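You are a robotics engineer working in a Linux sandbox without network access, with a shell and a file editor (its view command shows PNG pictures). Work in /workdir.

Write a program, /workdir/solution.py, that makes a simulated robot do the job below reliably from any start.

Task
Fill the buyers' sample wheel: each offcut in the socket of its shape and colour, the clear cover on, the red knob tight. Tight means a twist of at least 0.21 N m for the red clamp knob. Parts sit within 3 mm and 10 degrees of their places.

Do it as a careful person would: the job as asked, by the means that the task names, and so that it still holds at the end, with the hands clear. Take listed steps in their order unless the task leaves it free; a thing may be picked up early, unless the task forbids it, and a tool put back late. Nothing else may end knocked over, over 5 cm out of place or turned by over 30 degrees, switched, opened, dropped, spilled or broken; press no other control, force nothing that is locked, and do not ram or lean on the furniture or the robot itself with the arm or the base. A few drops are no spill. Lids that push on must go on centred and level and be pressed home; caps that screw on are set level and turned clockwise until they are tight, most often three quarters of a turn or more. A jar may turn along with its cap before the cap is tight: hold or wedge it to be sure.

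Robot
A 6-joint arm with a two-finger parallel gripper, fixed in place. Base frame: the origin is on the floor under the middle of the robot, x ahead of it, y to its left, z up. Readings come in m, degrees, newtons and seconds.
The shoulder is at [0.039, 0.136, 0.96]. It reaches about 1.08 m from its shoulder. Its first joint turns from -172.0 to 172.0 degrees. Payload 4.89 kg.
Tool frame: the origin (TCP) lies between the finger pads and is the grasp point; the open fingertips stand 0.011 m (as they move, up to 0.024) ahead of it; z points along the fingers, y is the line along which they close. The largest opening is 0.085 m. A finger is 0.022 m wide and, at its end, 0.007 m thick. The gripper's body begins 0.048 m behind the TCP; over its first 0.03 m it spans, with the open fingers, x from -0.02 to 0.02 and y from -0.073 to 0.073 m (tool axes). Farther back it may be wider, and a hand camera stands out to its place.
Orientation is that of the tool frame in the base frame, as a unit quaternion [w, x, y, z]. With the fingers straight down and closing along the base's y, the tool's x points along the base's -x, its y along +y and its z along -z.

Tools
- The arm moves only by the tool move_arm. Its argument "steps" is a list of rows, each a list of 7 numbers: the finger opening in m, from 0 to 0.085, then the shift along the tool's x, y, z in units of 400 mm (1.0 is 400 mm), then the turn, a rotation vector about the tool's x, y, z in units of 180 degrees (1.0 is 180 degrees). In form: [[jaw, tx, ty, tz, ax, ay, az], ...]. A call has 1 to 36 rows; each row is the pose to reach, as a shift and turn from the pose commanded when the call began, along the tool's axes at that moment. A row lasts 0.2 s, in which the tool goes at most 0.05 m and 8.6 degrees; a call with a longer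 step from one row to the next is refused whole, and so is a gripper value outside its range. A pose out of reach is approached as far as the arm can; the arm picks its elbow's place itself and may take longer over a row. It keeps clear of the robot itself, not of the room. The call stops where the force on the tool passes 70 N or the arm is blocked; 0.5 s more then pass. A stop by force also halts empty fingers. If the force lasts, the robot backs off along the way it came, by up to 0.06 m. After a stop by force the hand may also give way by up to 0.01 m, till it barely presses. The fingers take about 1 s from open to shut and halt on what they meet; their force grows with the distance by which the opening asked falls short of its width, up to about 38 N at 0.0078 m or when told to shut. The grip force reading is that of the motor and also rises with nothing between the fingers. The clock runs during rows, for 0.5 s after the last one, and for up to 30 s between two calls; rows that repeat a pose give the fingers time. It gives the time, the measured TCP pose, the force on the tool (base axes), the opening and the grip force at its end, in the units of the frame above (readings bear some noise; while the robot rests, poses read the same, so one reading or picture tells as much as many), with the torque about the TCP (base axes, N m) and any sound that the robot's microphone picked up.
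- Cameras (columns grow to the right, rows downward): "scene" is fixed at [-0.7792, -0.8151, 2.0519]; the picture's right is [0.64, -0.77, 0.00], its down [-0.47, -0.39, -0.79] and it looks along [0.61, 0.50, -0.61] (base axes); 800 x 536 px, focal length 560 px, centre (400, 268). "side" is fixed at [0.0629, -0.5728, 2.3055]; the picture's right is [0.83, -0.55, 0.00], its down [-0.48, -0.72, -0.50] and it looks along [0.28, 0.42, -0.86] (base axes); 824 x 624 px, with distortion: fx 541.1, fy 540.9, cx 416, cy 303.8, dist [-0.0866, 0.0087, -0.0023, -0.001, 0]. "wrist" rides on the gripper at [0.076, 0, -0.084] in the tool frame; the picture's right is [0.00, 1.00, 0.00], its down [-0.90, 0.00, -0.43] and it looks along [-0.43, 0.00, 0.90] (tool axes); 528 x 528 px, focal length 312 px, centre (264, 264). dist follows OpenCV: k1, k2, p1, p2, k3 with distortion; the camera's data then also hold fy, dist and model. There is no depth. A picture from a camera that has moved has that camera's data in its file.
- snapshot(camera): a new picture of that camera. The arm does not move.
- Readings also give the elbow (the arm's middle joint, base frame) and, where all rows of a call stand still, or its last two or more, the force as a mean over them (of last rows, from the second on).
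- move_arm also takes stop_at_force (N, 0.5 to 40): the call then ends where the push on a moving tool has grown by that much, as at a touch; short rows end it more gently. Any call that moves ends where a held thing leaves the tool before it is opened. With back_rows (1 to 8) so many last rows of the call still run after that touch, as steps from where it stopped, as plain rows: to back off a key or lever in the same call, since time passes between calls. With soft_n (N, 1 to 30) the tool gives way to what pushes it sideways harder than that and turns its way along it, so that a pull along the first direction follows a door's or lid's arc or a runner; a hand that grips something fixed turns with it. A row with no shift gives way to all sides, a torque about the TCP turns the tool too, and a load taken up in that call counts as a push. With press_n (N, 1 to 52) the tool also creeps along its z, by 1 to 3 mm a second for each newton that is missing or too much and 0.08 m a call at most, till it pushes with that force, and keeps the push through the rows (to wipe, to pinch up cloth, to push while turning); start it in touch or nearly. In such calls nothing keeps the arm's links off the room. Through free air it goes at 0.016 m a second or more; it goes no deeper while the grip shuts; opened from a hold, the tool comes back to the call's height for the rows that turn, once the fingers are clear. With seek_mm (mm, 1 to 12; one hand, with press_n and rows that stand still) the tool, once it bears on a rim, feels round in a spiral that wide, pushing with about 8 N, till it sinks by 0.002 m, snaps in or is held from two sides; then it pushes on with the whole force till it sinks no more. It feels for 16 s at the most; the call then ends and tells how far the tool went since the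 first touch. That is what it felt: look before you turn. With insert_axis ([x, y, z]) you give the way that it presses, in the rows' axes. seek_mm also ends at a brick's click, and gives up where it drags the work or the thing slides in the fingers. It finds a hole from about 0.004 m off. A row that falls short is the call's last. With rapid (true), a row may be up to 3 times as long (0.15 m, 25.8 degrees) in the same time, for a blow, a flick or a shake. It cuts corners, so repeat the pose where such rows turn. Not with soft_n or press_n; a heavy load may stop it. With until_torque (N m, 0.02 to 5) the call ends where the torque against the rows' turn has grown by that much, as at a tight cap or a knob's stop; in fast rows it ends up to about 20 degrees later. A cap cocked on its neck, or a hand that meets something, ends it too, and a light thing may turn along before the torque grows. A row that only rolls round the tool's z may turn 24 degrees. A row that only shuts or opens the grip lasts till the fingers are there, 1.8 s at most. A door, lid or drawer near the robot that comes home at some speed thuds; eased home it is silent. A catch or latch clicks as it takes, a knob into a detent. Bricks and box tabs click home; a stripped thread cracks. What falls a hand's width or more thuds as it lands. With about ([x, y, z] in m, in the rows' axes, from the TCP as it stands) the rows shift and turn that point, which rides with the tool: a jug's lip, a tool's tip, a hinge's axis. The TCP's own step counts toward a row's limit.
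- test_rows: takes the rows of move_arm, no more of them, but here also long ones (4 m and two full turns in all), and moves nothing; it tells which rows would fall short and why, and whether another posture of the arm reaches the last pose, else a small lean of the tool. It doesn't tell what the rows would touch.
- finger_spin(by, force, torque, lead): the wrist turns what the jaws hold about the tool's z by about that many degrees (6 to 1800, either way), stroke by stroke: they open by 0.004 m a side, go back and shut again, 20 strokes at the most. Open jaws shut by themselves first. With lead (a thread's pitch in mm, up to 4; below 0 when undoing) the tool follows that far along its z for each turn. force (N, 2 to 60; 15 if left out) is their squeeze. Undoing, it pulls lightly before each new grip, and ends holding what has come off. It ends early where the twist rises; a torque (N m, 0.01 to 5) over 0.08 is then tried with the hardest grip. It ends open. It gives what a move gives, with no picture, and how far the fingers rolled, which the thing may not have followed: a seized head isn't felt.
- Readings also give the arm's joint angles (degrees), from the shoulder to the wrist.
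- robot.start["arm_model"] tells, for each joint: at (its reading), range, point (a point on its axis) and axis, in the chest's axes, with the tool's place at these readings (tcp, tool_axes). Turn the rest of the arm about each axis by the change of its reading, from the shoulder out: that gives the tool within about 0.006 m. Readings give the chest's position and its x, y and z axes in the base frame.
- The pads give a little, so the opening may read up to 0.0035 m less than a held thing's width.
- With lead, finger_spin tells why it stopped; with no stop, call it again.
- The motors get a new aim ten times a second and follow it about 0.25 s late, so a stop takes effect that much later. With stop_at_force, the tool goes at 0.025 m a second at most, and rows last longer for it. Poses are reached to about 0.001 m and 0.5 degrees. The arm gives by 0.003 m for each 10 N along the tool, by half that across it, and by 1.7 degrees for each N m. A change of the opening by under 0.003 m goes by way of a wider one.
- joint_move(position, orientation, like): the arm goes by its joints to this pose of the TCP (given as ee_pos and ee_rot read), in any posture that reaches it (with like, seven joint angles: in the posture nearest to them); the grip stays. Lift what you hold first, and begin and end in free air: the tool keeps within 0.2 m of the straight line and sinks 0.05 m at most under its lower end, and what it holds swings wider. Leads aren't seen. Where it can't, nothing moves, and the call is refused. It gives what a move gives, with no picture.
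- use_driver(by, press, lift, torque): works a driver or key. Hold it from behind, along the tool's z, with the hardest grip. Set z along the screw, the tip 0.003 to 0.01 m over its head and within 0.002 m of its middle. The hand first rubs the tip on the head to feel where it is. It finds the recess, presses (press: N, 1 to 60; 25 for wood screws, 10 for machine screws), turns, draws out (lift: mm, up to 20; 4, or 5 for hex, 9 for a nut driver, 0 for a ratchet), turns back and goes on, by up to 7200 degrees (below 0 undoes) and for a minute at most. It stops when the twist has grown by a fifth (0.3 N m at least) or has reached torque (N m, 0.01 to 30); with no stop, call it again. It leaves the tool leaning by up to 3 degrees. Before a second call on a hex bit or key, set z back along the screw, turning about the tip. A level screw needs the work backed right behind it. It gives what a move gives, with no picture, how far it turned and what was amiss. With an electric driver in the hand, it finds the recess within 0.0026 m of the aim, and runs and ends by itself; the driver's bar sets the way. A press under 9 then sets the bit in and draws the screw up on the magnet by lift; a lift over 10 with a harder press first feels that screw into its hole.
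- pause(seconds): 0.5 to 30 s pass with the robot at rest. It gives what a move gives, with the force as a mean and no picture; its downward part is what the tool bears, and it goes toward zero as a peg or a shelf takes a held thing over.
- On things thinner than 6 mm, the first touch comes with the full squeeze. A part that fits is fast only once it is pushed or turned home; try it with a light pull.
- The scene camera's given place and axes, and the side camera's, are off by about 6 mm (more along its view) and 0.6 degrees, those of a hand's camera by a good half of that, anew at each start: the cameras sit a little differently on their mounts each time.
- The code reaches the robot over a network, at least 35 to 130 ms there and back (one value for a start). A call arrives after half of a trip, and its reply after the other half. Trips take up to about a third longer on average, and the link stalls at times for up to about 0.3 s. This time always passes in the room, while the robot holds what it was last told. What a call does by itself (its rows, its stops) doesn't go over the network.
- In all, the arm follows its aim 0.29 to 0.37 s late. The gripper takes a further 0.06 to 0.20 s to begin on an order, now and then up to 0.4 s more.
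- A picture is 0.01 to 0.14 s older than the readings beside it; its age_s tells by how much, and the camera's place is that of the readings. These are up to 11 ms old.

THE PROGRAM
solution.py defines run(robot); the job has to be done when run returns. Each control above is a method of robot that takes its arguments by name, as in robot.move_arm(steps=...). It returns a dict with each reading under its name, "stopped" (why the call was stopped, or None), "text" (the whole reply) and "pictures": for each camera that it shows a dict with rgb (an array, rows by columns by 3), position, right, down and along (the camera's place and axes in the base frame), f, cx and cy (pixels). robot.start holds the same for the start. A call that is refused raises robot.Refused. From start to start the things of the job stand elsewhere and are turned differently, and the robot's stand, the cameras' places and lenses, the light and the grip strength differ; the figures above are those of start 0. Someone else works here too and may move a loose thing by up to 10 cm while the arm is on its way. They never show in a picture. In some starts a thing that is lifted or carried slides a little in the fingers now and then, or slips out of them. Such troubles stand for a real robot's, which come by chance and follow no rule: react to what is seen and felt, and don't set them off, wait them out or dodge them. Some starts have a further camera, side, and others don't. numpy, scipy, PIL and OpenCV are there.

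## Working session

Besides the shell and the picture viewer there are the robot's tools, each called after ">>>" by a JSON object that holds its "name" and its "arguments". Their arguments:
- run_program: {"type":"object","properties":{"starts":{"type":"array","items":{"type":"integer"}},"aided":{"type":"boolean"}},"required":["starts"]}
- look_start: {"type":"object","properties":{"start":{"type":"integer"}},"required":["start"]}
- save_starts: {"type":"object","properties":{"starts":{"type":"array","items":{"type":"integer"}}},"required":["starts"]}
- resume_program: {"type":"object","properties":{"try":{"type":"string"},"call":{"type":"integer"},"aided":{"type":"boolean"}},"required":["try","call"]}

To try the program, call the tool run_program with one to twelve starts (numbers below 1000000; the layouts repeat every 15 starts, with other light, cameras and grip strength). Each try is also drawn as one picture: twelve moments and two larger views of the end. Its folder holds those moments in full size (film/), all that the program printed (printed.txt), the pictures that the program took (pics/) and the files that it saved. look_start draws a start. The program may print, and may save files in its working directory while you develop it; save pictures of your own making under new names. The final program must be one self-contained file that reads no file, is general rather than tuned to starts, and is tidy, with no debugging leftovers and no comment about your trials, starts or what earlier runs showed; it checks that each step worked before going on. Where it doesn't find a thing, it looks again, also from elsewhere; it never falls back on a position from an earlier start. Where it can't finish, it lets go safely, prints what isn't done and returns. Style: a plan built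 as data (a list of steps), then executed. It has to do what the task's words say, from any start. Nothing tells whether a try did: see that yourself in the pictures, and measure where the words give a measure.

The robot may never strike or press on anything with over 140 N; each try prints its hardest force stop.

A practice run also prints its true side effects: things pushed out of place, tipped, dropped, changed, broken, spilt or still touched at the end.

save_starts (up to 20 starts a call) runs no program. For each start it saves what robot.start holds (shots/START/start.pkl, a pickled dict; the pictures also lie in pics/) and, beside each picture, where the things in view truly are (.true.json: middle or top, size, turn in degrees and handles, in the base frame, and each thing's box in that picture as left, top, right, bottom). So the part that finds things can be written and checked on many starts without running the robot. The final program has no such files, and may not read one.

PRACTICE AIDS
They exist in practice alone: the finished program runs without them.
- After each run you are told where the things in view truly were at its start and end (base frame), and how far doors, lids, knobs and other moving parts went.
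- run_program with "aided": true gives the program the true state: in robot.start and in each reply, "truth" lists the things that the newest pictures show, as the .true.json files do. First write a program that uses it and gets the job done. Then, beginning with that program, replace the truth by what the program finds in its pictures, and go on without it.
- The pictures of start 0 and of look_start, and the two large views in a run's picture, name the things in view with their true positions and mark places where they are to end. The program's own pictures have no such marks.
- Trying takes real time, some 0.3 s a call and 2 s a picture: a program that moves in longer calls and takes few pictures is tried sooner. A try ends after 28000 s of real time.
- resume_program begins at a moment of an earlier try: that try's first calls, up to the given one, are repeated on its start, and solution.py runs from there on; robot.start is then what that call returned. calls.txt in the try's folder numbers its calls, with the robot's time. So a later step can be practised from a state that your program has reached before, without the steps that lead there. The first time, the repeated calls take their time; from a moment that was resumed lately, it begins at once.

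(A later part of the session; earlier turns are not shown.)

View /workdir/v/scene0.png

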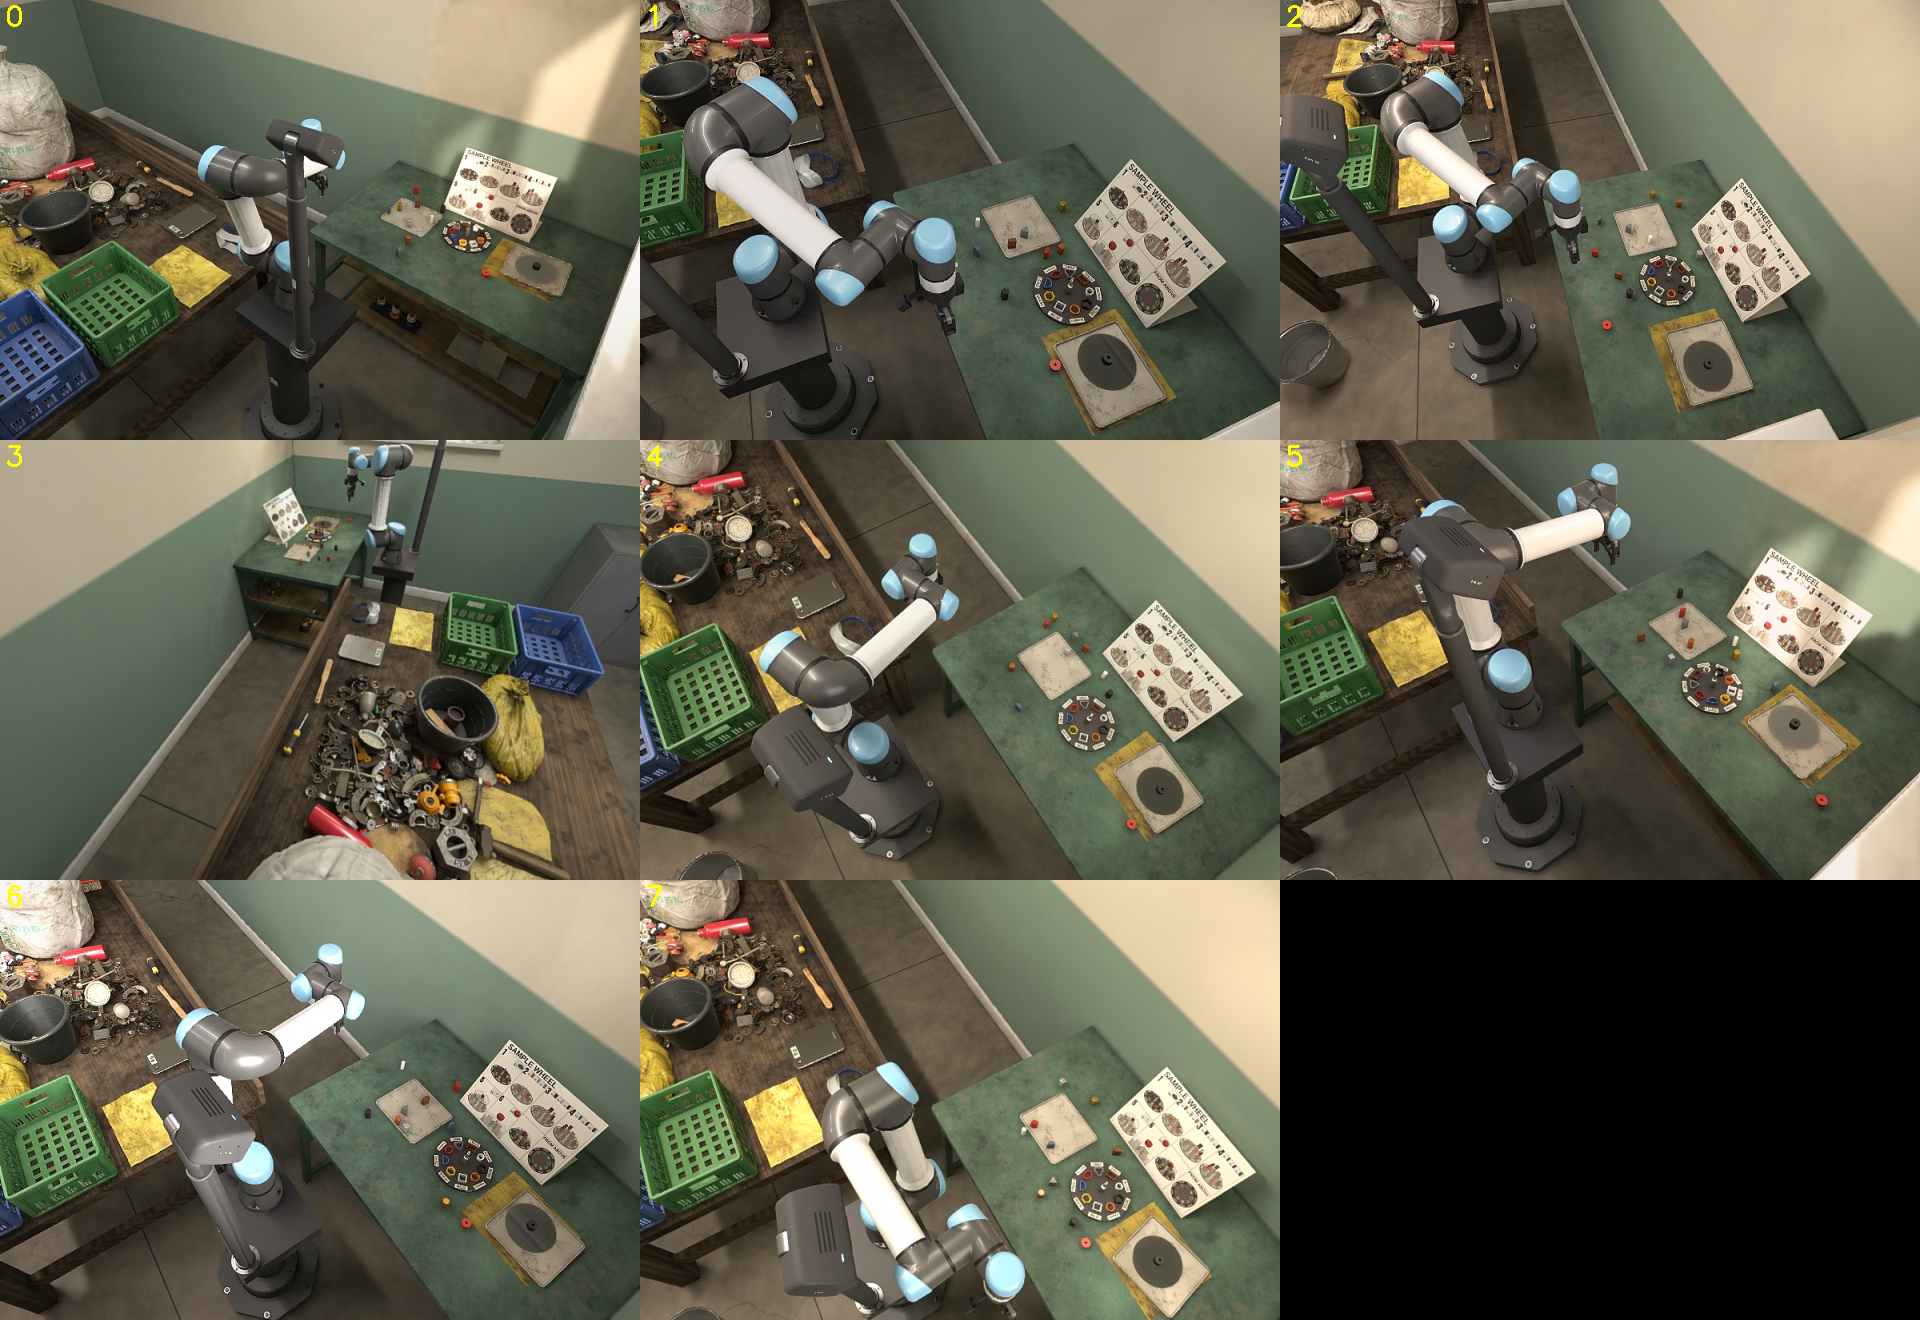

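View /workdir/v/scene1.png

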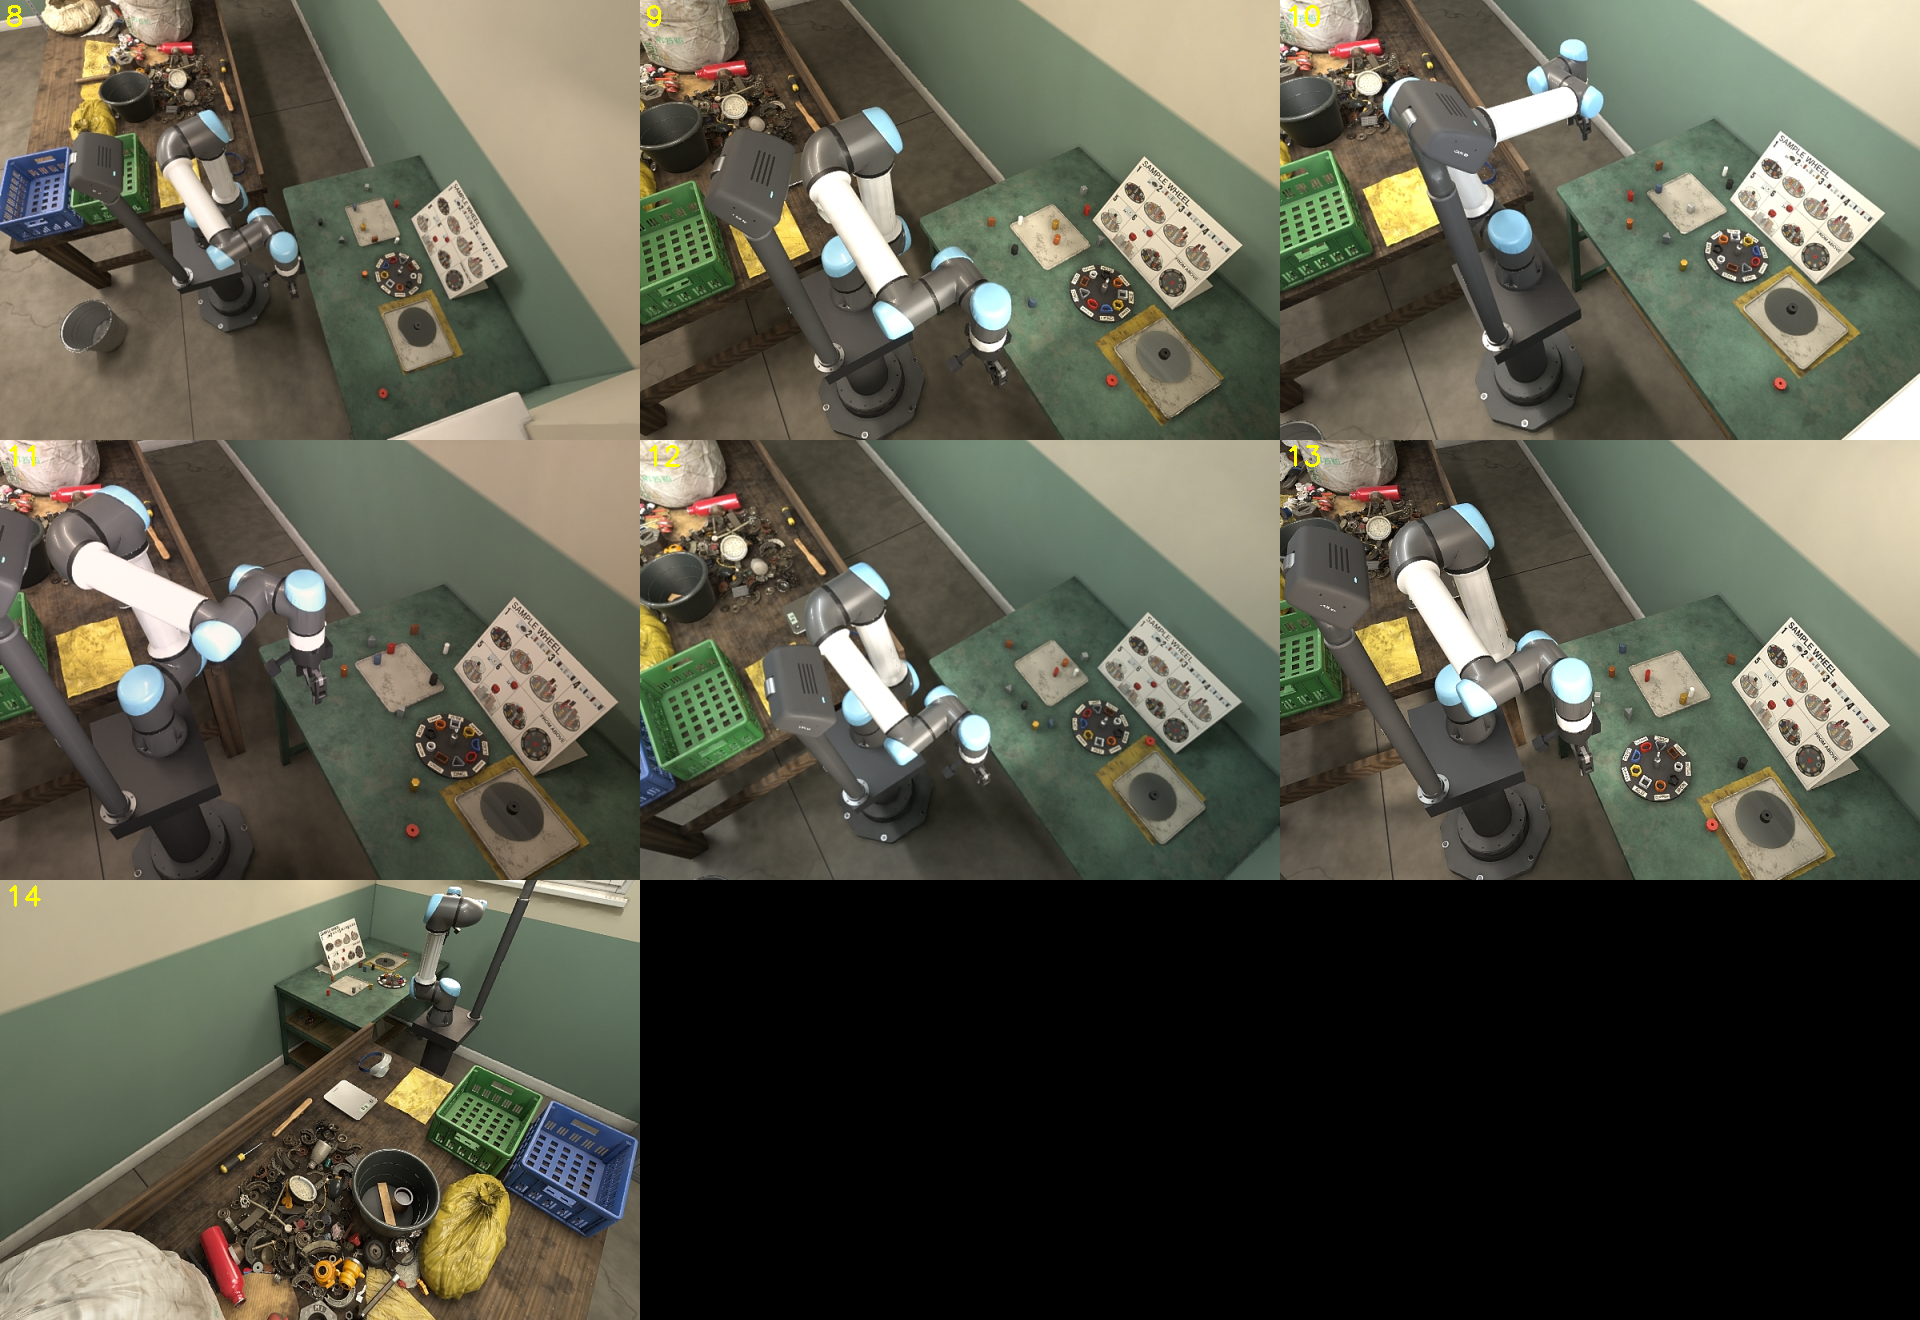

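```bash
cd /workdir; cat > solution.py <<'EOF'
import numpy as np, pickle, os, time
from scipy.spatial.transform import Rotation as Rot

def quat2R(q): return Rot.from_quat([q[1],q[2],q[3],q[0]]).as_matrix()
DOWN=np.array([[-1.,0,0],[0,1,0],[0,0,-1]])
def Rz(a): return Rot.from_euler('z',a,degrees=True).as_matrix()
def Ry(a): return Rot.from_euler('y',a,degrees=True).as_matrix()
CAM=np.array([0.076,0,-0.084]); ALONG=np.array([-0.43,0,0.9028])
class Arm:
    def __init__(s,robot):
        s.r=robot; s.last=robot.start; s.p=np.array(robot.start['ee_pos']); s.R=quat2R(robot.start['ee_rot']); s.jaw=0.085
    def go(s,p,R,**kw):
        p=np.array(p,float)
        d=s.R.T@(p-s.p); rv=Rot.from_matrix(s.R.T@R).as_rotvec()
        n=int(max(1,np.ceil(np.linalg.norm(d)/0.045),np.ceil(np.degrees(np.linalg.norm(rv))/8)))
        rows=[[s.jaw,*(d*k/n/0.4),*(rv*k/n/np.pi)] for k in range(1,n+1)]
        rows+= [rows[-1]]*2
        s.last=s.r.move_arm(steps=rows,**kw); s.p=p; s.R=R
        print('go',np.round(p,4),np.round(np.array(s.last['ee_pos'])-p,4),s.last['stopped'],list(s.last['pictures']),s.last['time'],s.last['joint angles'])
        return s.last
    def look(s,target,dist,yaw,pitch):
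        R=Rz(yaw)@Ry(pitch)@DOWN
        cam=np.array(target)-dist*(R@ALONG)
        return s.go(cam-R@CAM,R)
def run(robot):
    print(os.getcwd(),os.listdir('.'),dir(robot))
    a=Arm(robot); out=[]
    def shot():
        r=robot.snapshot(camera='wrist'); out.append(r); return r
    W=[0.859,-0.336,0.76]
    a.look(W,0.40,0,25.5); print(a.last['text']); print({k:v for k,v in a.last.items() if k!='pictures'}); r=shot(); print({k:v for k,v in r.items() if k!='pictures'})
    a.look(W,0.25,0,25.5); shot()
    a.look(W,0.22,0,0); shot()
    a.look(W,0.22,0,-20); shot()
    a.look([0.80,-0.336,0.76],0.17,0,0); shot()
    a.look([0.80,-0.336,0.76],0.30,0,0)
    a.look([1.08,-0.40,0.85],0.33,0,-35); shot()
    a.look([0.852,-0.65,0.756],0.25,0,0); shot()
    a.look([0.852,-0.65,0.756],0.16,0,-20); shot()
    a.look([0.684,-0.501,0.75],0.25,0,0); shot()
    a.look([0.684,-0.501,0.75],0.15,0,0); shot()
    a.look([0.684,-0.501,0.75],0.3,0,0)
    a.look([0.80,-0.08,0.76],0.4,0,25.5); shot()
    a.look([0.82,-0.05,0.76],0.25,0,0); shot()
    a.look([0.841,0.005,0.784],0.15,0,0); shot()
    pickle.dump(out,open('explore.pkl','wb'))
EOF
```

```text
(no output)
```

>>> {"name": "run_program", "arguments": {"starts": [0], "aided": true}}

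```text
start 0: the program ran to its end; ended at 34 s after 28 calls; force stops 0; side effects: none; picture: runs/002_start0/film.png
truly, at the start (base frame, m): sample wheel middle [0.859, -0.336, 0.786], turned -82.0 degrees; brass hexagon middle [0.841, 0.005, 0.764], turned -147.0 degrees; aluminium square middle [0.765, -0.095, 0.764], turned -158.0 degrees; copper round middle [0.655, -0.149, 0.76], turned -42.0 degrees; cast iron pentagon middle [0.963, -0.164, 0.76], turned -77.0 degrees; nylon rod middle [0.85, -0.162, 0.764], turned 146.0 degrees; rusty steel flat middle [0.918, -0.051, 0.764], turned -65.0 degrees; zinc triangle middle [0.562, -0.154, 0.76], turned 1.0 degrees; bakelite oval middle [1.02, 0.016, 0.76], turned 114.0 degrees; lead half round middle [0.79, 0.035, 0.764], turned 15.0 degrees; clear cover disc middle [0.852, -0.65, 0.756], turned -20.0 degrees; red clamp knob middle [0.684, -0.501, 0.749], turned -59.0 degrees
truly, at the end (base frame, m): sample wheel middle [0.859, -0.336, 0.786], turned -82.0 degrees; brass hexagon middle [0.841, 0.005, 0.764], turned -147.0 degrees; aluminium square middle [0.765, -0.095, 0.764], turned -158.0 degrees; copper round middle [0.655, -0.149, 0.76], turned -42.0 degrees; cast iron pentagon middle [0.963, -0.164, 0.76], turned -77.0 degrees; nylon rod middle [0.85, -0.162, 0.764], turned 146.0 degrees; rusty steel flat middle [0.918, -0.051, 0.764], turned -65.0 degrees; zinc triangle middle [0.562, -0.154, 0.76], turned 1.0 degrees; bakelite oval middle [1.02, 0.016, 0.76], turned 114.0 degrees; lead half round middle [0.79, 0.035, 0.764], turned 15.0 degrees; clear cover disc middle [0.852, -0.65, 0.756], turned -20.0 degrees; red clamp knob middle [0.684, -0.501, 0.749], turned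 -59.0 degrees; offcut tray middle [0.83, -0.07, 0.746], turned -90.0 degrees
], 'yaw': 1.0, 'tilt': 0, 'foot_top_z': [0.74, 0.78]}, {'name': 'bakelite oval', 'centre': [1.02, 0.016, 0.76], 'size': [0.028, 0.017, 0.04], 'yaw': 114.0, 'tilt': 0, 'foot_top_z': [0.74, 0.78]}, {'name': 'lead half round', 'centre': [0.79, 0.035, 0.764], 'size': [0.028, 0.014, 0.04], 'yaw': 15.0, 'tilt': 0, 'foot_top_z': [0.744, 0.784]}, {'name': 'clear cover disc', 'centre': [0.852, -0.65, 0.756], 'size': [0.164, 0.164, 0.024], 'yaw': -20.0, 'tilt': 0, 'foot_top_z': [0.744, 0.768]}, {'name': 'red clamp knob', 'centre': [0.684, -0.501, 0.749], 'size': [0.032, 0.032, 0.018], 'yaw': -59.0, 'tilt': 0, 'foot_top_z': [0.74, 0.758]}, {'name': 'offcut tray', 'centre': [0.83, -0.07, 0.746], 'size': [0.23, 0.21, 0.012], 'yaw': -90.0, 'tilt': 0, 'foot_top_z': [0.74, 0.752]}, {'name': 'sample wheel leaflet', 'centre': [1.093, -0.361, 0.873], 'size': [0.42, 0.193, 0.265], 'yaw': -90.0, 'tilt': 0, 'foot_top_z': [0.74, 1.005]}]}
go [ 0.8916 -0.336   0.9015] [-0.0857  0.1048 -0.0063] None [] 5.9 [-24.5, 59.0, 0.0, 34.7, 75.3, 98.2, -23.3]
go [ 0.8404 -0.336   0.8746] [-0.0832  0.1052 -0.0115] None [] 7.9 [-29.8, 38.2, 0.0, 82.1, 124.8, 87.2, -29.7]
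go [ 0.8023 -0.336   0.8613] [-0.0831  0.1053 -0.0154] None [] 9.7 [-35.4, 32.6, 0.0, 105.0, 158.6, 75.6, -32.8]
go [ 0.8029 -0.336   0.8295] [-0.0808  0.1063 -0.0154] None [] 11.7 [-31.1, 38.1, 0.0, 91.2, 134.1, 87.5, -31.0]
go [ 0.747  -0.336   0.9468] [-0.0881  0.1061 -0.0204] None [] 13.5 [-34.2, 22.8, 0.0, 96.5, 123.7, 87.0, -34.1]
go [ 0.9033 -0.4     0.9874] [-0.0939  0.1049 -0.0057] None [] 15.6 [-38.1, 33.0, 0.0, 88.6, 155.5, 66.7, -30.9]
go [ 0.8205 -0.65    0.8977] [-0.0854  0.1074 -0.0126] None [] 18.2 [-48.8, 56.3, 0.0, 44.9, 104.7, 86.1, -49.0]
go [ 0.8381 -0.65    0.8153] [-0.0807  0.1047 -0.0112] None [] 20.0 [-52.1, 57.5, 0.0, 62.0, 135.6, 70.3, -49.5]
go [ 0.6525 -0.501   0.8917] [-0.0842  0.1049 -0.0293] None [] 22.5 [-51.6, 28.1, 0.0, 99.2, 130.7, 85.7, -51.4]
go [ 0.6955 -0.501   0.8014] [-0.0748  0.1056 -0.0265] None [] 24.3 [-47.9, 40.2, 0.0, 94.3, 138.2, 85.9, -47.8]
go [ 0.631  -0.501   0.9368] [-0.0893  0.1064 -0.0325] None [] 26.3 [-53.5, 22.3, 0.0, 100.7, 126.3, 85.5, -53.3]
go [ 0.8327 -0.08    1.0515] [-0.0978  0.1052 -0.0136] None [] 29.6 [-8.2, 37.9, 0.0, 51.5, 69.4, 92.9, -7.7]
go [ 0.7885 -0.05    0.9017] [-0.0846  0.1052 -0.0159] None [] 31.6 [-7.3, 26.2, 0.0, 98.7, 130.2, 89.5, -7.1]
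go [0.8525 0.005  0.8354] [-0.0797  0.1053 -0.0102] None [] 33.4 [-1.9, 39.4, 0.0, 86.7, 131.5, 90.0, -1.8]
```

```bash
cd /workdir; ls -R runs/002_start0 | head -60; cut -c1-900 runs/002_start0/printed.txt | head -40; cat runs/002_start0/calls.txt | cut -c1-300 | head
```

```text
runs/002_start0:
calls.txt
explore.pkl
film
film.png
pics
printed.txt
solution.py

runs/002_start0/film:
00_0s.png
01_6s.png
02_6s.png
03_12s.png
04_12s.png
05_18s.png
06_18s.png
07_24s.png
08_24s.png
09_30s.png
10_30s.png
11_34s.png

runs/002_start0/pics:
000_scene.json
000_scene.png
000_side.json
000_side.png
000_wrist.json
000_wrist.png
002_wrist.json
002_wrist.png
005_wrist.json
005_wrist.png
007_wrist.json
007_wrist.png
009_wrist.json
009_wrist.png
012_wrist.json
012_wrist.png
015_wrist.json
015_wrist.png
018_wrist.json
018_wrist.png
020_wrist.json
020_wrist.png
022_wrist.json
022_wrist.png
025_wrist.json
025_wrist.png
029_wrist.json
029_wrist.png
031_wrist.json
031_wrist.png
033_wrist.json
033_wrist.png
/workdir/runs/002_start0 ['.link', 'solution.py', 'printed.txt', 'pics'] ['Refused', '__class__', '__delattr__', '__dict__', '__dir__', '__doc__', '__eq__', '__firstlineno__', '__format__', '__ge__', '__getattr__', '__getattribute__', '__getstate__', '__gt__', '__hash__', '__init__', '__init_subclass__', '__le__', '__lt__', '__module__', '__ne__', '__new__', '__reduce__', '__reduce_ex__', '__repr__', '__setattr__', '__sizeof__', '__static_attributes__', '__str__', '__subclasshook__', '__weakref__', '_answer', '_n', 'start']
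go [ 0.8917 -0.336   1.0515] [-0.1006  0.1054 -0.0064] None [] 3.8 [-24.9, 63.2, 0.0, 3.9, 48.7, 98.4, -23.7]
time: 3.8
ee_pos: [0.7911, -0.2306, 1.0451]
ee_rot: [-0.174, -0.001, 0.985, 0.0]
ft_force: [0.5, -0.5, -0.6]
ft_torque: [-0.01, 0.02, -0.05]
grip_width: 0.0852
finger_force: 0.0
joint angles: [-24.9, 63.2, 0.0, 3.9, 48.7, 98.4, -23.7]
elbow: [0.4068, -0.1546, 1.1527]
out of reach, approached as far as the arm can: row 14 (row 14: joint 3 at its end (1 is at the shoulder); short by 0.019 m and 1.0 degrees)
joints allow a turn about the tool's z of: [190.0, -150.0]
chest position: [0.0, -0.0, 0.9599]
chest axes: [[1.0, -0.0001, 0.0], [0.0001, 1.0, 0.0], [0.0, 0.0, 1.0]]
{'stopped': None, 'text': "time: 3.8\nee_pos: [0.7911, -0.2306, 1.0451]\nee_rot: [-0.174, -0.001, 0.985, 0.0]\nft_force: [0.5, -0.5, -0.6]\nft_torque: [-0.01, 0.02, -0.05]\ngrip_width: 0.0852\nfinger_force: 0.0\njoint angles: [-24.9, 63.2, 0.0, 3.9, 48.7, 98.4, -23.7]\nelbow: [0.4068, -0.1546, 1.1527]\nout of reach, approached as far as the arm can: row 14 (row 14: joint 3 at its end (1 is at the shoulder); short by 0.019 m and 1.0 degrees)\njoints allow a turn about the tool's z of: [190.0, -150.0]\nchest position: [0.0, -0.0, 0.9599]\nchest axes: [[1.0, -0.0001, 0.0], [0.0001, 1.0, 0.0], [0.0, 0.0, 1.0]]", 'time': 3.8, 'ee_pos': [0.7911, -0.2306, 1.0451], 'ee_rot': [-0.174, -0.001, 0.985, 0.0], 'ft_force': [0.5, -0.5, -0.6], 'ft_torque': [-0.01, 0.02, -0.05], 'grip_width': 0.0852, 'finger_force': 0.0, 'joint angles': [-24.9, 63.2, 0.0, 3.9, 48.7, 98.4, -23.7], 'elbow': [0.4068, -0.1546
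{'stopped': None, 'text': 'taken', 'taken': '', 'truth': [{'name': 'sample wheel', 'centre': [0.859, -0.336, 0.786], 'size': [0.216, 0.211, 0.092], 'yaw': -82.0, 'tilt': 0, 'foot_top_z': [0.74, 0.832]}, {'name': 'brass hexagon', 'centre': [0.841, 0.005, 0.764], 'size': [0.025, 0.022, 0.04], 'yaw': -147.0, 'tilt': 0, 'foot_top_z': [0.744, 0.784]}, {'name': 'aluminium square', 'centre': [0.765, -0.095, 0.764], 'size': [0.02, 0.02, 0.04], 'yaw': -158.0, 'tilt': 0, 'foot_top_z': [0.744, 0.784]}, {'name': 'copper round', 'centre': [0.655, -0.149, 0.76], 'size': [0.022, 0.022, 0.04], 'yaw': -42.0, 'tilt': 0, 'foot_top_z': [0.74, 0.78]}, {'name': 'cast iron pentagon', 'centre': [0.963, -0.164, 0.76], 'size': [0.025, 0.024, 0.04], 'yaw': -77.0, 'tilt': 0, 'foot_top_z': [0.74, 0.78]}, {'name': 'nylon rod', 'centre': [0.85, -0.162, 0.764], 'size': [0.016, 0.016, 0.04], 'yaw': 146.0, 'tilt': 0, 'fo
go [ 0.8916 -0.336   0.9015] [-0.0857  0.1048 -0.0063] None [] 5.9 [-24.5, 59.0, 0.0, 34.7, 75.3, 98.2, -23.3]
go [ 0.8404 -0.336   0.8746] [-0.0832  0.1052 -0.0115] None [] 7.9 [-29.8, 38.2, 0.0, 82.1, 124.8, 87.2, -29.7]
go [ 0.8023 -0.336   0.8613] [-0.0831  0.1053 -0.0154] None [] 9.7 [-35.4, 32.6, 0.0, 105.0, 158.6, 75.6, -32.8]
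go [ 0.8029 -0.336   0.8295] [-0.0808  0.1063 -0.0154] None [] 11.7 [-31.1, 38.1, 0.0, 91.2, 134.1, 87.5, -31.0]
go [ 0.747  -0.336   0.9468] [-0.0881  0.1061 -0.0204] None [] 13.5 [-34.2, 22.8, 0.0, 96.5, 123.7, 87.0, -34.1]
go [ 0.9033 -0.4     0.9874] [-0.0939  0.1049 -0.0057] None [] 15.6 [-38.1, 33.0, 0.0, 88.6, 155.5, 66.7, -30.9]
go [ 0.8205 -0.65    0.8977] [-0.0854  0.1074 -0.0126] None [] 18.2 [-48.8, 56.3, 0.0, 44.9, 104.7, 86.1, -49.0]
go [ 0.8381 -0.65    0.8153] [-0.0807  0.1047 -0.0112] None [] 20.0 [-52.1, 57.5, 0.0, 62.0, 135.6, 70.3, -49.5]
go [ 0.6525 -0.501   0.8917] [-0.0842  0.1049 -0.0293] None [] 22.5 [-51.6, 28.1, 0.0, 99.2, 130.7, 85.7, -51.4]
go [ 0.6955 -0.501   0.8014] [-0.0748  0.1056 -0.0265] None [] 24.3 [-47.9, 40.2, 0.0, 94.3, 138.2, 85.9, -47.8]
go [ 0.631  -0.501   0.9368] [-0.0893  0.1064 -0.0325] None [] 26.3 [-53.5, 22.3, 0.0, 100.7, 126.3, 85.5, -53.3]
go [ 0.8327 -0.08    1.0515] [-0.0978  0.1052 -0.0136] None [] 29.6 [-8.2, 37.9, 0.0, 51.5, 69.4, 92.9, -7.7]
go [ 0.7885 -0.05    0.9017] [-0.0846  0.1052 -0.0159] None [] 31.6 [-7.3, 26.2, 0.0, 98.7, 130.2, 89.5, -7.1]
go [0.8525 0.005  0.8354] [-0.0797  0.1053 -0.0102] None [] 33.4 [-1.9, 39.4, 0.0, 86.7, 131.5, 90.0, -1.8]
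1 3.8 s move_arm
2 3.9 s snapshot
3 5.9 s move_arm
4 5.9 s snapshot
5 7.9 s move_arm
6 7.9 s snapshot
7 9.7 s move_arm
8 9.7 s snapshot
9 11.7 s move_arm
10 11.8 s snapshot
```

View /workdir/runs/002_start0/film.png

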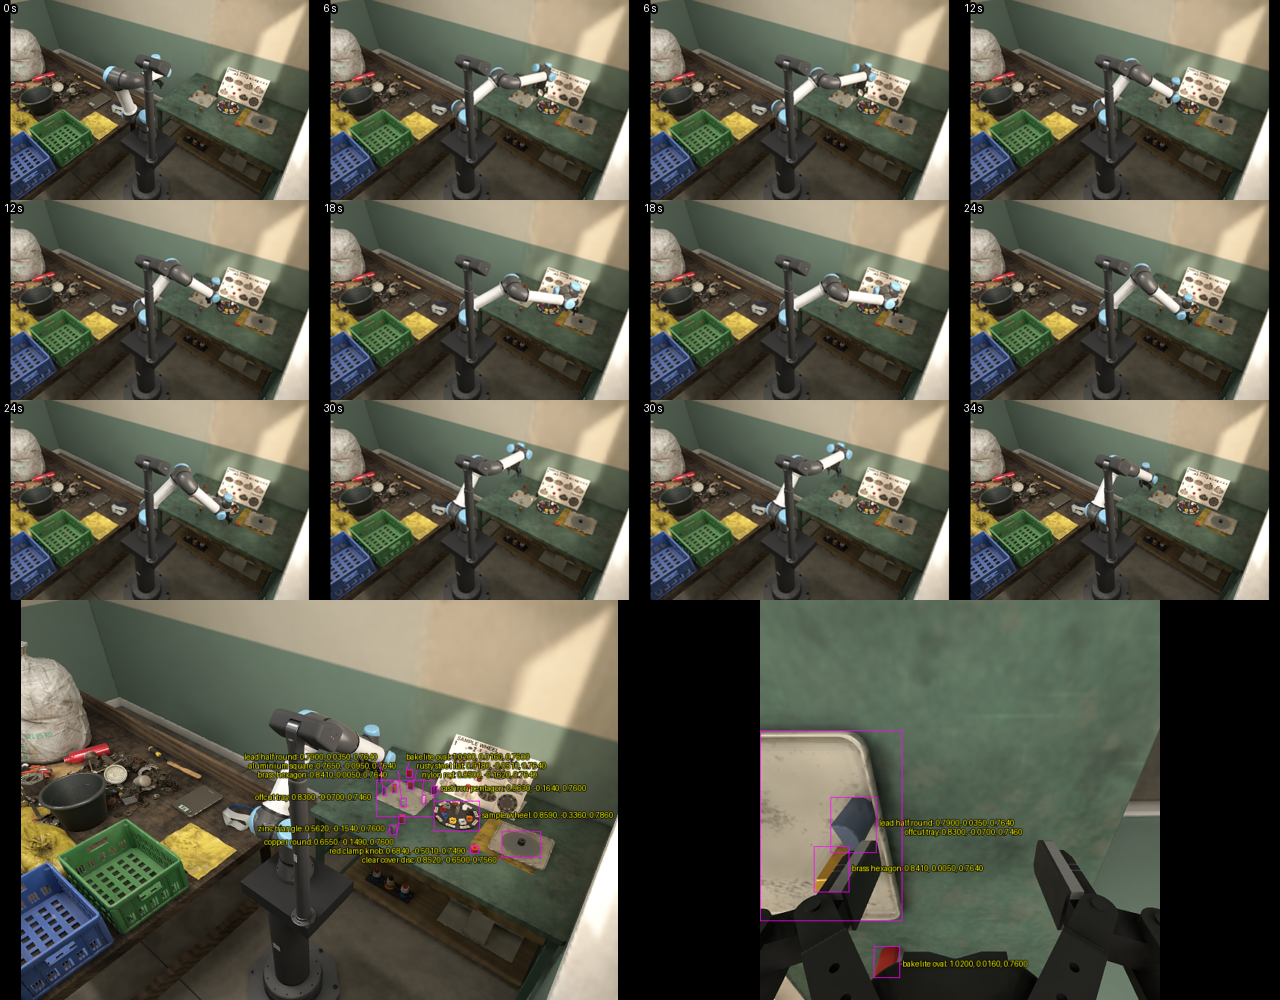

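```bash
cd /workdir; cat > mont.py <<'EOF'
import sys,cv2,numpy as np,glob
def mont(ims,cols,out,scale=1,labels=None):
    h=max(i.shape[0] for i in ims); w=max(i.shape[1] for i in ims)
    T=[]
    for k,i in enumerate(ims):
        c=np.zeros((h,w,3),np.uint8); c[:i.shape[0],:i.shape[1]]=i if i.ndim==3 else i[...,None]
        if scale!=1: c=cv2.resize(c,None,fx=scale,fy=scale,interpolation=cv2.INTER_CUBIC if scale>1 else cv2.INTER_AREA)
        if labels: cv2.putText(c,str(labels[k]),(3,14),0,0.45,(0,255,255),1)
        T.append(c)
    while len(T)%cols: T.append(np.zeros_like(T[0]))
    cv2.imwrite(out,np.vstack([np.hstack(T[r:r+cols]) for r in range(0,len(T),cols)]))
if __name__=='__main__':
    out,cols,scale=sys.argv[1],int(sys.argv[2]),float(sys.argv[3])
    fs=sys.argv[4:]
    mont([cv2.imread(f) for f in fs],cols,out,scale,[f.split('/')[-1] for f in fs])
EOF
python3 mont.py v/a.png 3 1 runs/002_start0/pics/0{02,05,07,09,12,15,18,20,22}_wrist.png; cat runs/002_start0/pics/005_wrist.json; python3 -c "
import pickle
for s in [0,1,5,7]:
    print(pickle.load(open(f'shots/{s}/start.pkl','rb'))['arm_model'])
print(pickle.load(open('runs/002_start0/explore.pkl','rb'))[1].keys())
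"
```

```text
{"position": [0.7641, -0.2315, 0.999], "right": [-0.0019, 1.0, 0.0003], "down": [0.9956, 0.0018, 0.0938], "along": [0.0938, 0.0005, -0.9956], "f": 311.7, "cx": 264.0, "cy": 264.0, "age_s": 0.035}{'at': [8.63, -15.63, 0.0, 121.83, 106.19, 90.0, 8.63], 'range': [[-170.0, 170.0], [-95.0, 112.0], [0.0, 0.0], [2.0, 164.0], [-66.0, 273.0], [-170.0, 170.0], [-175.0, 175.0]], 'point': [[0.06, 0.0, 0.0], [0.0393, 0.1364, 0.0], [0.0393, 0.1364, 0.0], [-0.0542, -0.0103, 0.4093], [0.3179, 0.0462, 0.2999], [0.2989, 0.1718, 0.2999], [0.3977, 0.1868, 0.1999]], 'axis': [[0.0, 0.0, 1.0], [-0.1501, 0.9887, 0.0], [0.0, 0.0, 0.0], [-0.1501, 0.9887, 0.0], [0.1501, -0.9887, 0.0], [-0.9887, -0.1501, 0.0001], [-0.0001, 0.0, -1.0]], 'slides': [False, False, False, False, False, False, False], 'tcp': [0.3977, 0.1868, 0.0579], 'tool_axes': [[-1.0, 0.0, 0.0001], [0.0, 1.0, 0.0], [-0.0001, 0.0, -1.0]]}
{'at': [-55.54, 4.26, 0.0, 102.44, 106.7, 90.0, -55.54], 'range': [[-170.0, 170.0], [-95.0, 112.0], [0.0, 0.0], [2.0, 164.0], [-66.0, 273.0], [-170.0, 170.0], [-175.0, 175.0]], 'point': [[0.06, 0.0, 0.0], [0.1738, 0.0781, 0.0], [0.1738, 0.0781, 0.0], [0.0836, -0.0221, 0.4238], [0.2961, -0.3316, 0.3112], [0.4008, -0.2598, 0.3112], [0.4574, -0.3422, 0.2112]], 'axis': [[0.0, 0.0, 1.0], [0.8245, 0.5659, 0.0], [0.0, 0.0, 0.0], [0.8245, 0.5659, 0.0], [-0.8245, -0.5659, 0.0], [-0.5659, 0.8245, 0.0], [0.0, 0.0, -1.0]], 'slides': [False, False, False, False, False, False, False], 'tcp': [0.4574, -0.3422, 0.0691], 'tool_axes': [[-1.0, 0.0, 0.0], [0.0, 1.0, 0.0], [0.0, 0.0, -1.0]]}
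{'at': [6.85, 0.07, 0.0, 100.22, 100.29, 90.0, 6.86], 'range': [[-170.0, 170.0], [-95.0, 112.0], [0.0, 0.0], [2.0, 164.0], [-66.0, 273.0], [-170.0, 170.0], [-175.0, 175.0]], 'point': [[0.06, 0.0, 0.0], [0.0436, 0.137, 0.0], [0.0436, 0.137, 0.0], [0.0597, 0.007, 0.425], [0.4427, 0.053, 0.355], [0.4275, 0.1791, 0.355], [0.5268, 0.191, 0.255]], 'axis': [[0.0, 0.0, 1.0], [-0.1192, 0.9929, 0.0], [0.0, 0.0, 0.0], [-0.1192, 0.9929, 0.0], [0.1192, -0.9929, 0.0], [-0.9929, -0.1192, 0.0], [0.0, 0.0, -1.0]], 'slides': [False, False, False, False, False, False, False], 'tcp': [0.5268, 0.191, 0.1129], 'tool_axes': [[-1.0, 0.0002, 0.0], [0.0002, 1.0, 0.0], [0.0, 0.0, -1.0]]}
{'at': [-84.79, -14.91, 0.0, 107.6, 92.7, 90.01, -84.79], 'range': [[-170.0, 170.0], [-95.0, 112.0], [0.0, 0.0], [2.0, 164.0], [-66.0, 273.0], [-170.0, 170.0], [-175.0, 175.0]], 'point': [[0.06, 0.0, 0.0], [0.1974, 0.0125, 0.0], [0.1974, 0.0125, 0.0], [0.057, 0.1095, 0.4107], [0.0926, -0.2804, 0.3923], [0.2191, -0.2689, 0.3923], [0.2281, -0.3685, 0.2923]], 'axis': [[0.0, 0.0, 1.0], [0.9959, 0.0908, 0.0], [0.0, 0.0, 0.0], [0.9959, 0.0908, 0.0], [-0.9959, -0.0908, 0.0], [-0.0908, 0.9959, -0.0001], [-0.0001, -0.0001, -1.0]], 'slides': [False, False, False, False, False, False, False], 'tcp': [0.2281, -0.3685, 0.1502], 'tool_axes': [[-1.0, 0.0, 0.0001], [0.0, 1.0, -0.0001], [-0.0001, -0.0001, -1.0]]}
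dict_keys(['stopped', 'text', 'taken', 'truth', 'pictures'])
```

View /workdir/v/a.png

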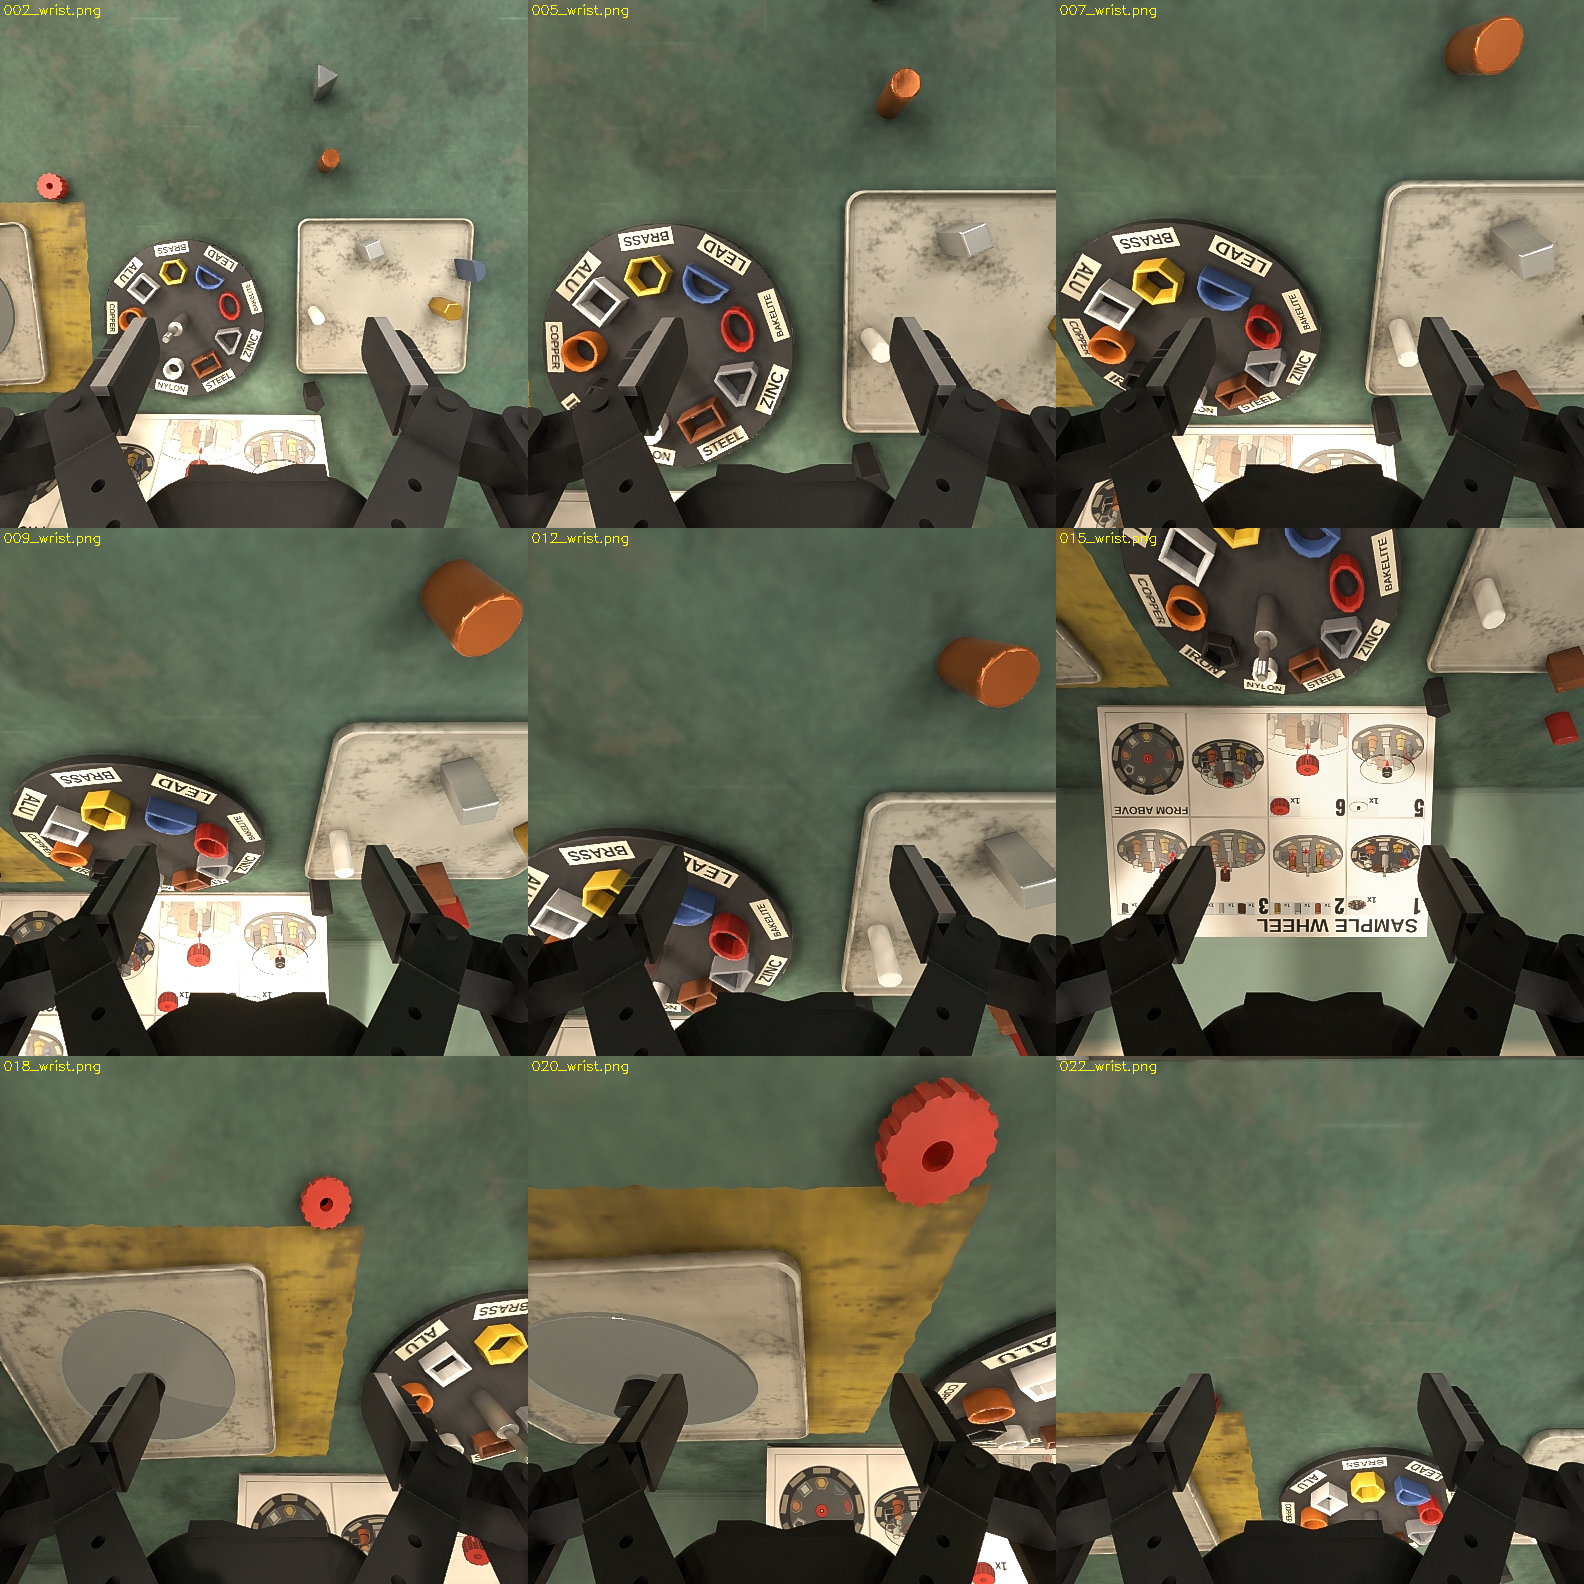

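```bash
cd /workdir; python3 -c "
import pickle,numpy as np,cv2,json,glob
from scipy.spatial.transform import Rotation as Rot
from mont import mont
np.set_printoptions(precision=4,suppress=True,linewidth=200)
ims=[]
for s in range(15):
    d=pickle.load(open(f'shots/{s}/start.pkl','rb'))
    q=d['ee_rot'];R=Rot.from_quat([q[1],q[2],q[3],q[0]]).as_matrix();p=np.array(d['ee_pos'])
    w=d['pictures']['wrist']
    T={}
    for f in glob.glob(f'shots/{s}/pics/*.true.json'):
        for t in json.load(open(f))['things']: T[t['name']]=t
    rr={n:np.hypot(t['centre'][0]-0.06,t['centre'][1]) for n,t in T.items()}
    print(s,R.T@(w['position']-p),R.T@w['right'],R.T@w['along'],w['f'],w['cx'],'| r wheel %.3f cover %.3f knob %.3f'%(rr['sample wheel'],rr['clear cover disc'],rr['red clamp knob']),np.round(sorted([v for n,v in rr.items() if n.split()[0] not in('sample','clear','red')])[-3:],3))
    ims.append(w['rgb'][290:,:,::-1])
mont(ims,3,'v/a.png',1,list(range(15)))
"
```

```text
0 [ 0.0751 -0.0002 -0.083 ] [-0.0003  1.     -0.0001] [-0.43    0.      0.9028] 311.7 264.0 | r wheel 0.867 cover 1.025 knob 0.800 [0.86  0.918 0.96 ]
1 [ 0.0766  0.0004 -0.0859] [-0.0011  1.      0.0002] [-0.4318 -0.0006  0.902 ] 311.7 264.0 | r wheel 0.883 cover 0.972 knob 0.827 [0.853 0.906 0.998]
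2 [ 0.0772  0.0004 -0.0855] [ 0.0002  1.     -0.0009] [-0.4303  0.0009  0.9027] 311.7 264.0 | r wheel 0.774 cover 0.951 knob 0.591 [0.824 0.908 0.91 ]
3 [ 0.0767 -0.0003 -0.0857] [-0.0001  1.     -0.0003] [-0.4287  0.0002  0.9034] 311.7 264.0 | r wheel 0.696 cover 0.845 knob 0.805 [0.642 0.82  0.872]
4 [ 0.0772  0.0003 -0.0857] [0.0007 1.     0.0009] [-0.4313 -0.0005  0.9022] 311.7 264.0 | r wheel 0.777 cover 0.995 knob 0.889 [0.917 0.919 0.921]
5 [ 0.077  -0.0004 -0.0857] [-0.0003  1.     -0.0005] [-0.4297  0.0003  0.903 ] 311.7 264.0 | r wheel 0.666 cover 0.898 knob 0.948 [0.835 0.838 0.875]
6 [ 0.0768 -0.0005 -0.0859] [-0.0002  1.      0.0014] [-0.4286 -0.0013  0.9036] 311.7 264.0 | r wheel 0.731 cover 0.908 knob 0.694 [0.748 0.787 0.88 ]
7 [ 0.0771  0.0001 -0.0855] [-0.0004  1.      0.0001] [-0.4307 -0.0003  0.9025] 311.7 264.0 | r wheel 0.751 cover 0.901 knob 0.662 [0.859 0.863 0.903]
8 [ 0.0769  0.0001 -0.0858] [0.0003 1.     0.0001] [-0.4304  0.      0.9027] 311.7 264.0 | r wheel 0.887 cover 1.007 knob 0.994 [0.814 0.88  0.924]
9 [ 0.0771 -0.0005 -0.0855] [-0.0004  1.      0.0001] [-0.4305 -0.0003  0.9026] 311.7 264.0 | r wheel 0.830 cover 0.996 knob 0.843 [0.889 0.918 0.965]
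10 [ 0.0762  0.     -0.0856] [-0.0003  1.      0.0003] [-0.4301 -0.0004  0.9027] 311.7 264.0 | r wheel 0.732 cover 0.865 knob 0.834 [0.707 0.862 0.89 ]
11 [ 0.077  -0.0003 -0.0856] [-0.0001  1.      0.0006] [-0.4331 -0.0006  0.9014] 311.7 264.0 | r wheel 0.844 cover 0.987 knob 0.740 [0.857 0.921 0.967]
12 [ 0.077  -0.0004 -0.0857] [ 0.0004  1.     -0.0007] [-0.4314  0.0008  0.9021] 311.7 264.0 | r wheel 0.856 cover 1.023 knob 1.029 [0.806 0.826 0.893]
13 [ 0.0773  0.0004 -0.086 ] [-0.0009  1.      0.0016] [-0.4286 -0.0018  0.9035] 311.7 264.0 | r wheel 0.586 cover 0.912 knob 0.774 [0.728 0.843 0.925]
14 [ 0.0765  0.0003 -0.0856] [-0.0027  1.     -0.0005] [-0.4303 -0.0007  0.9027] 311.7 264.0 | r wheel 0.605 cover 0.917 knob 1.029 [0.856 0.901 0.979]
```

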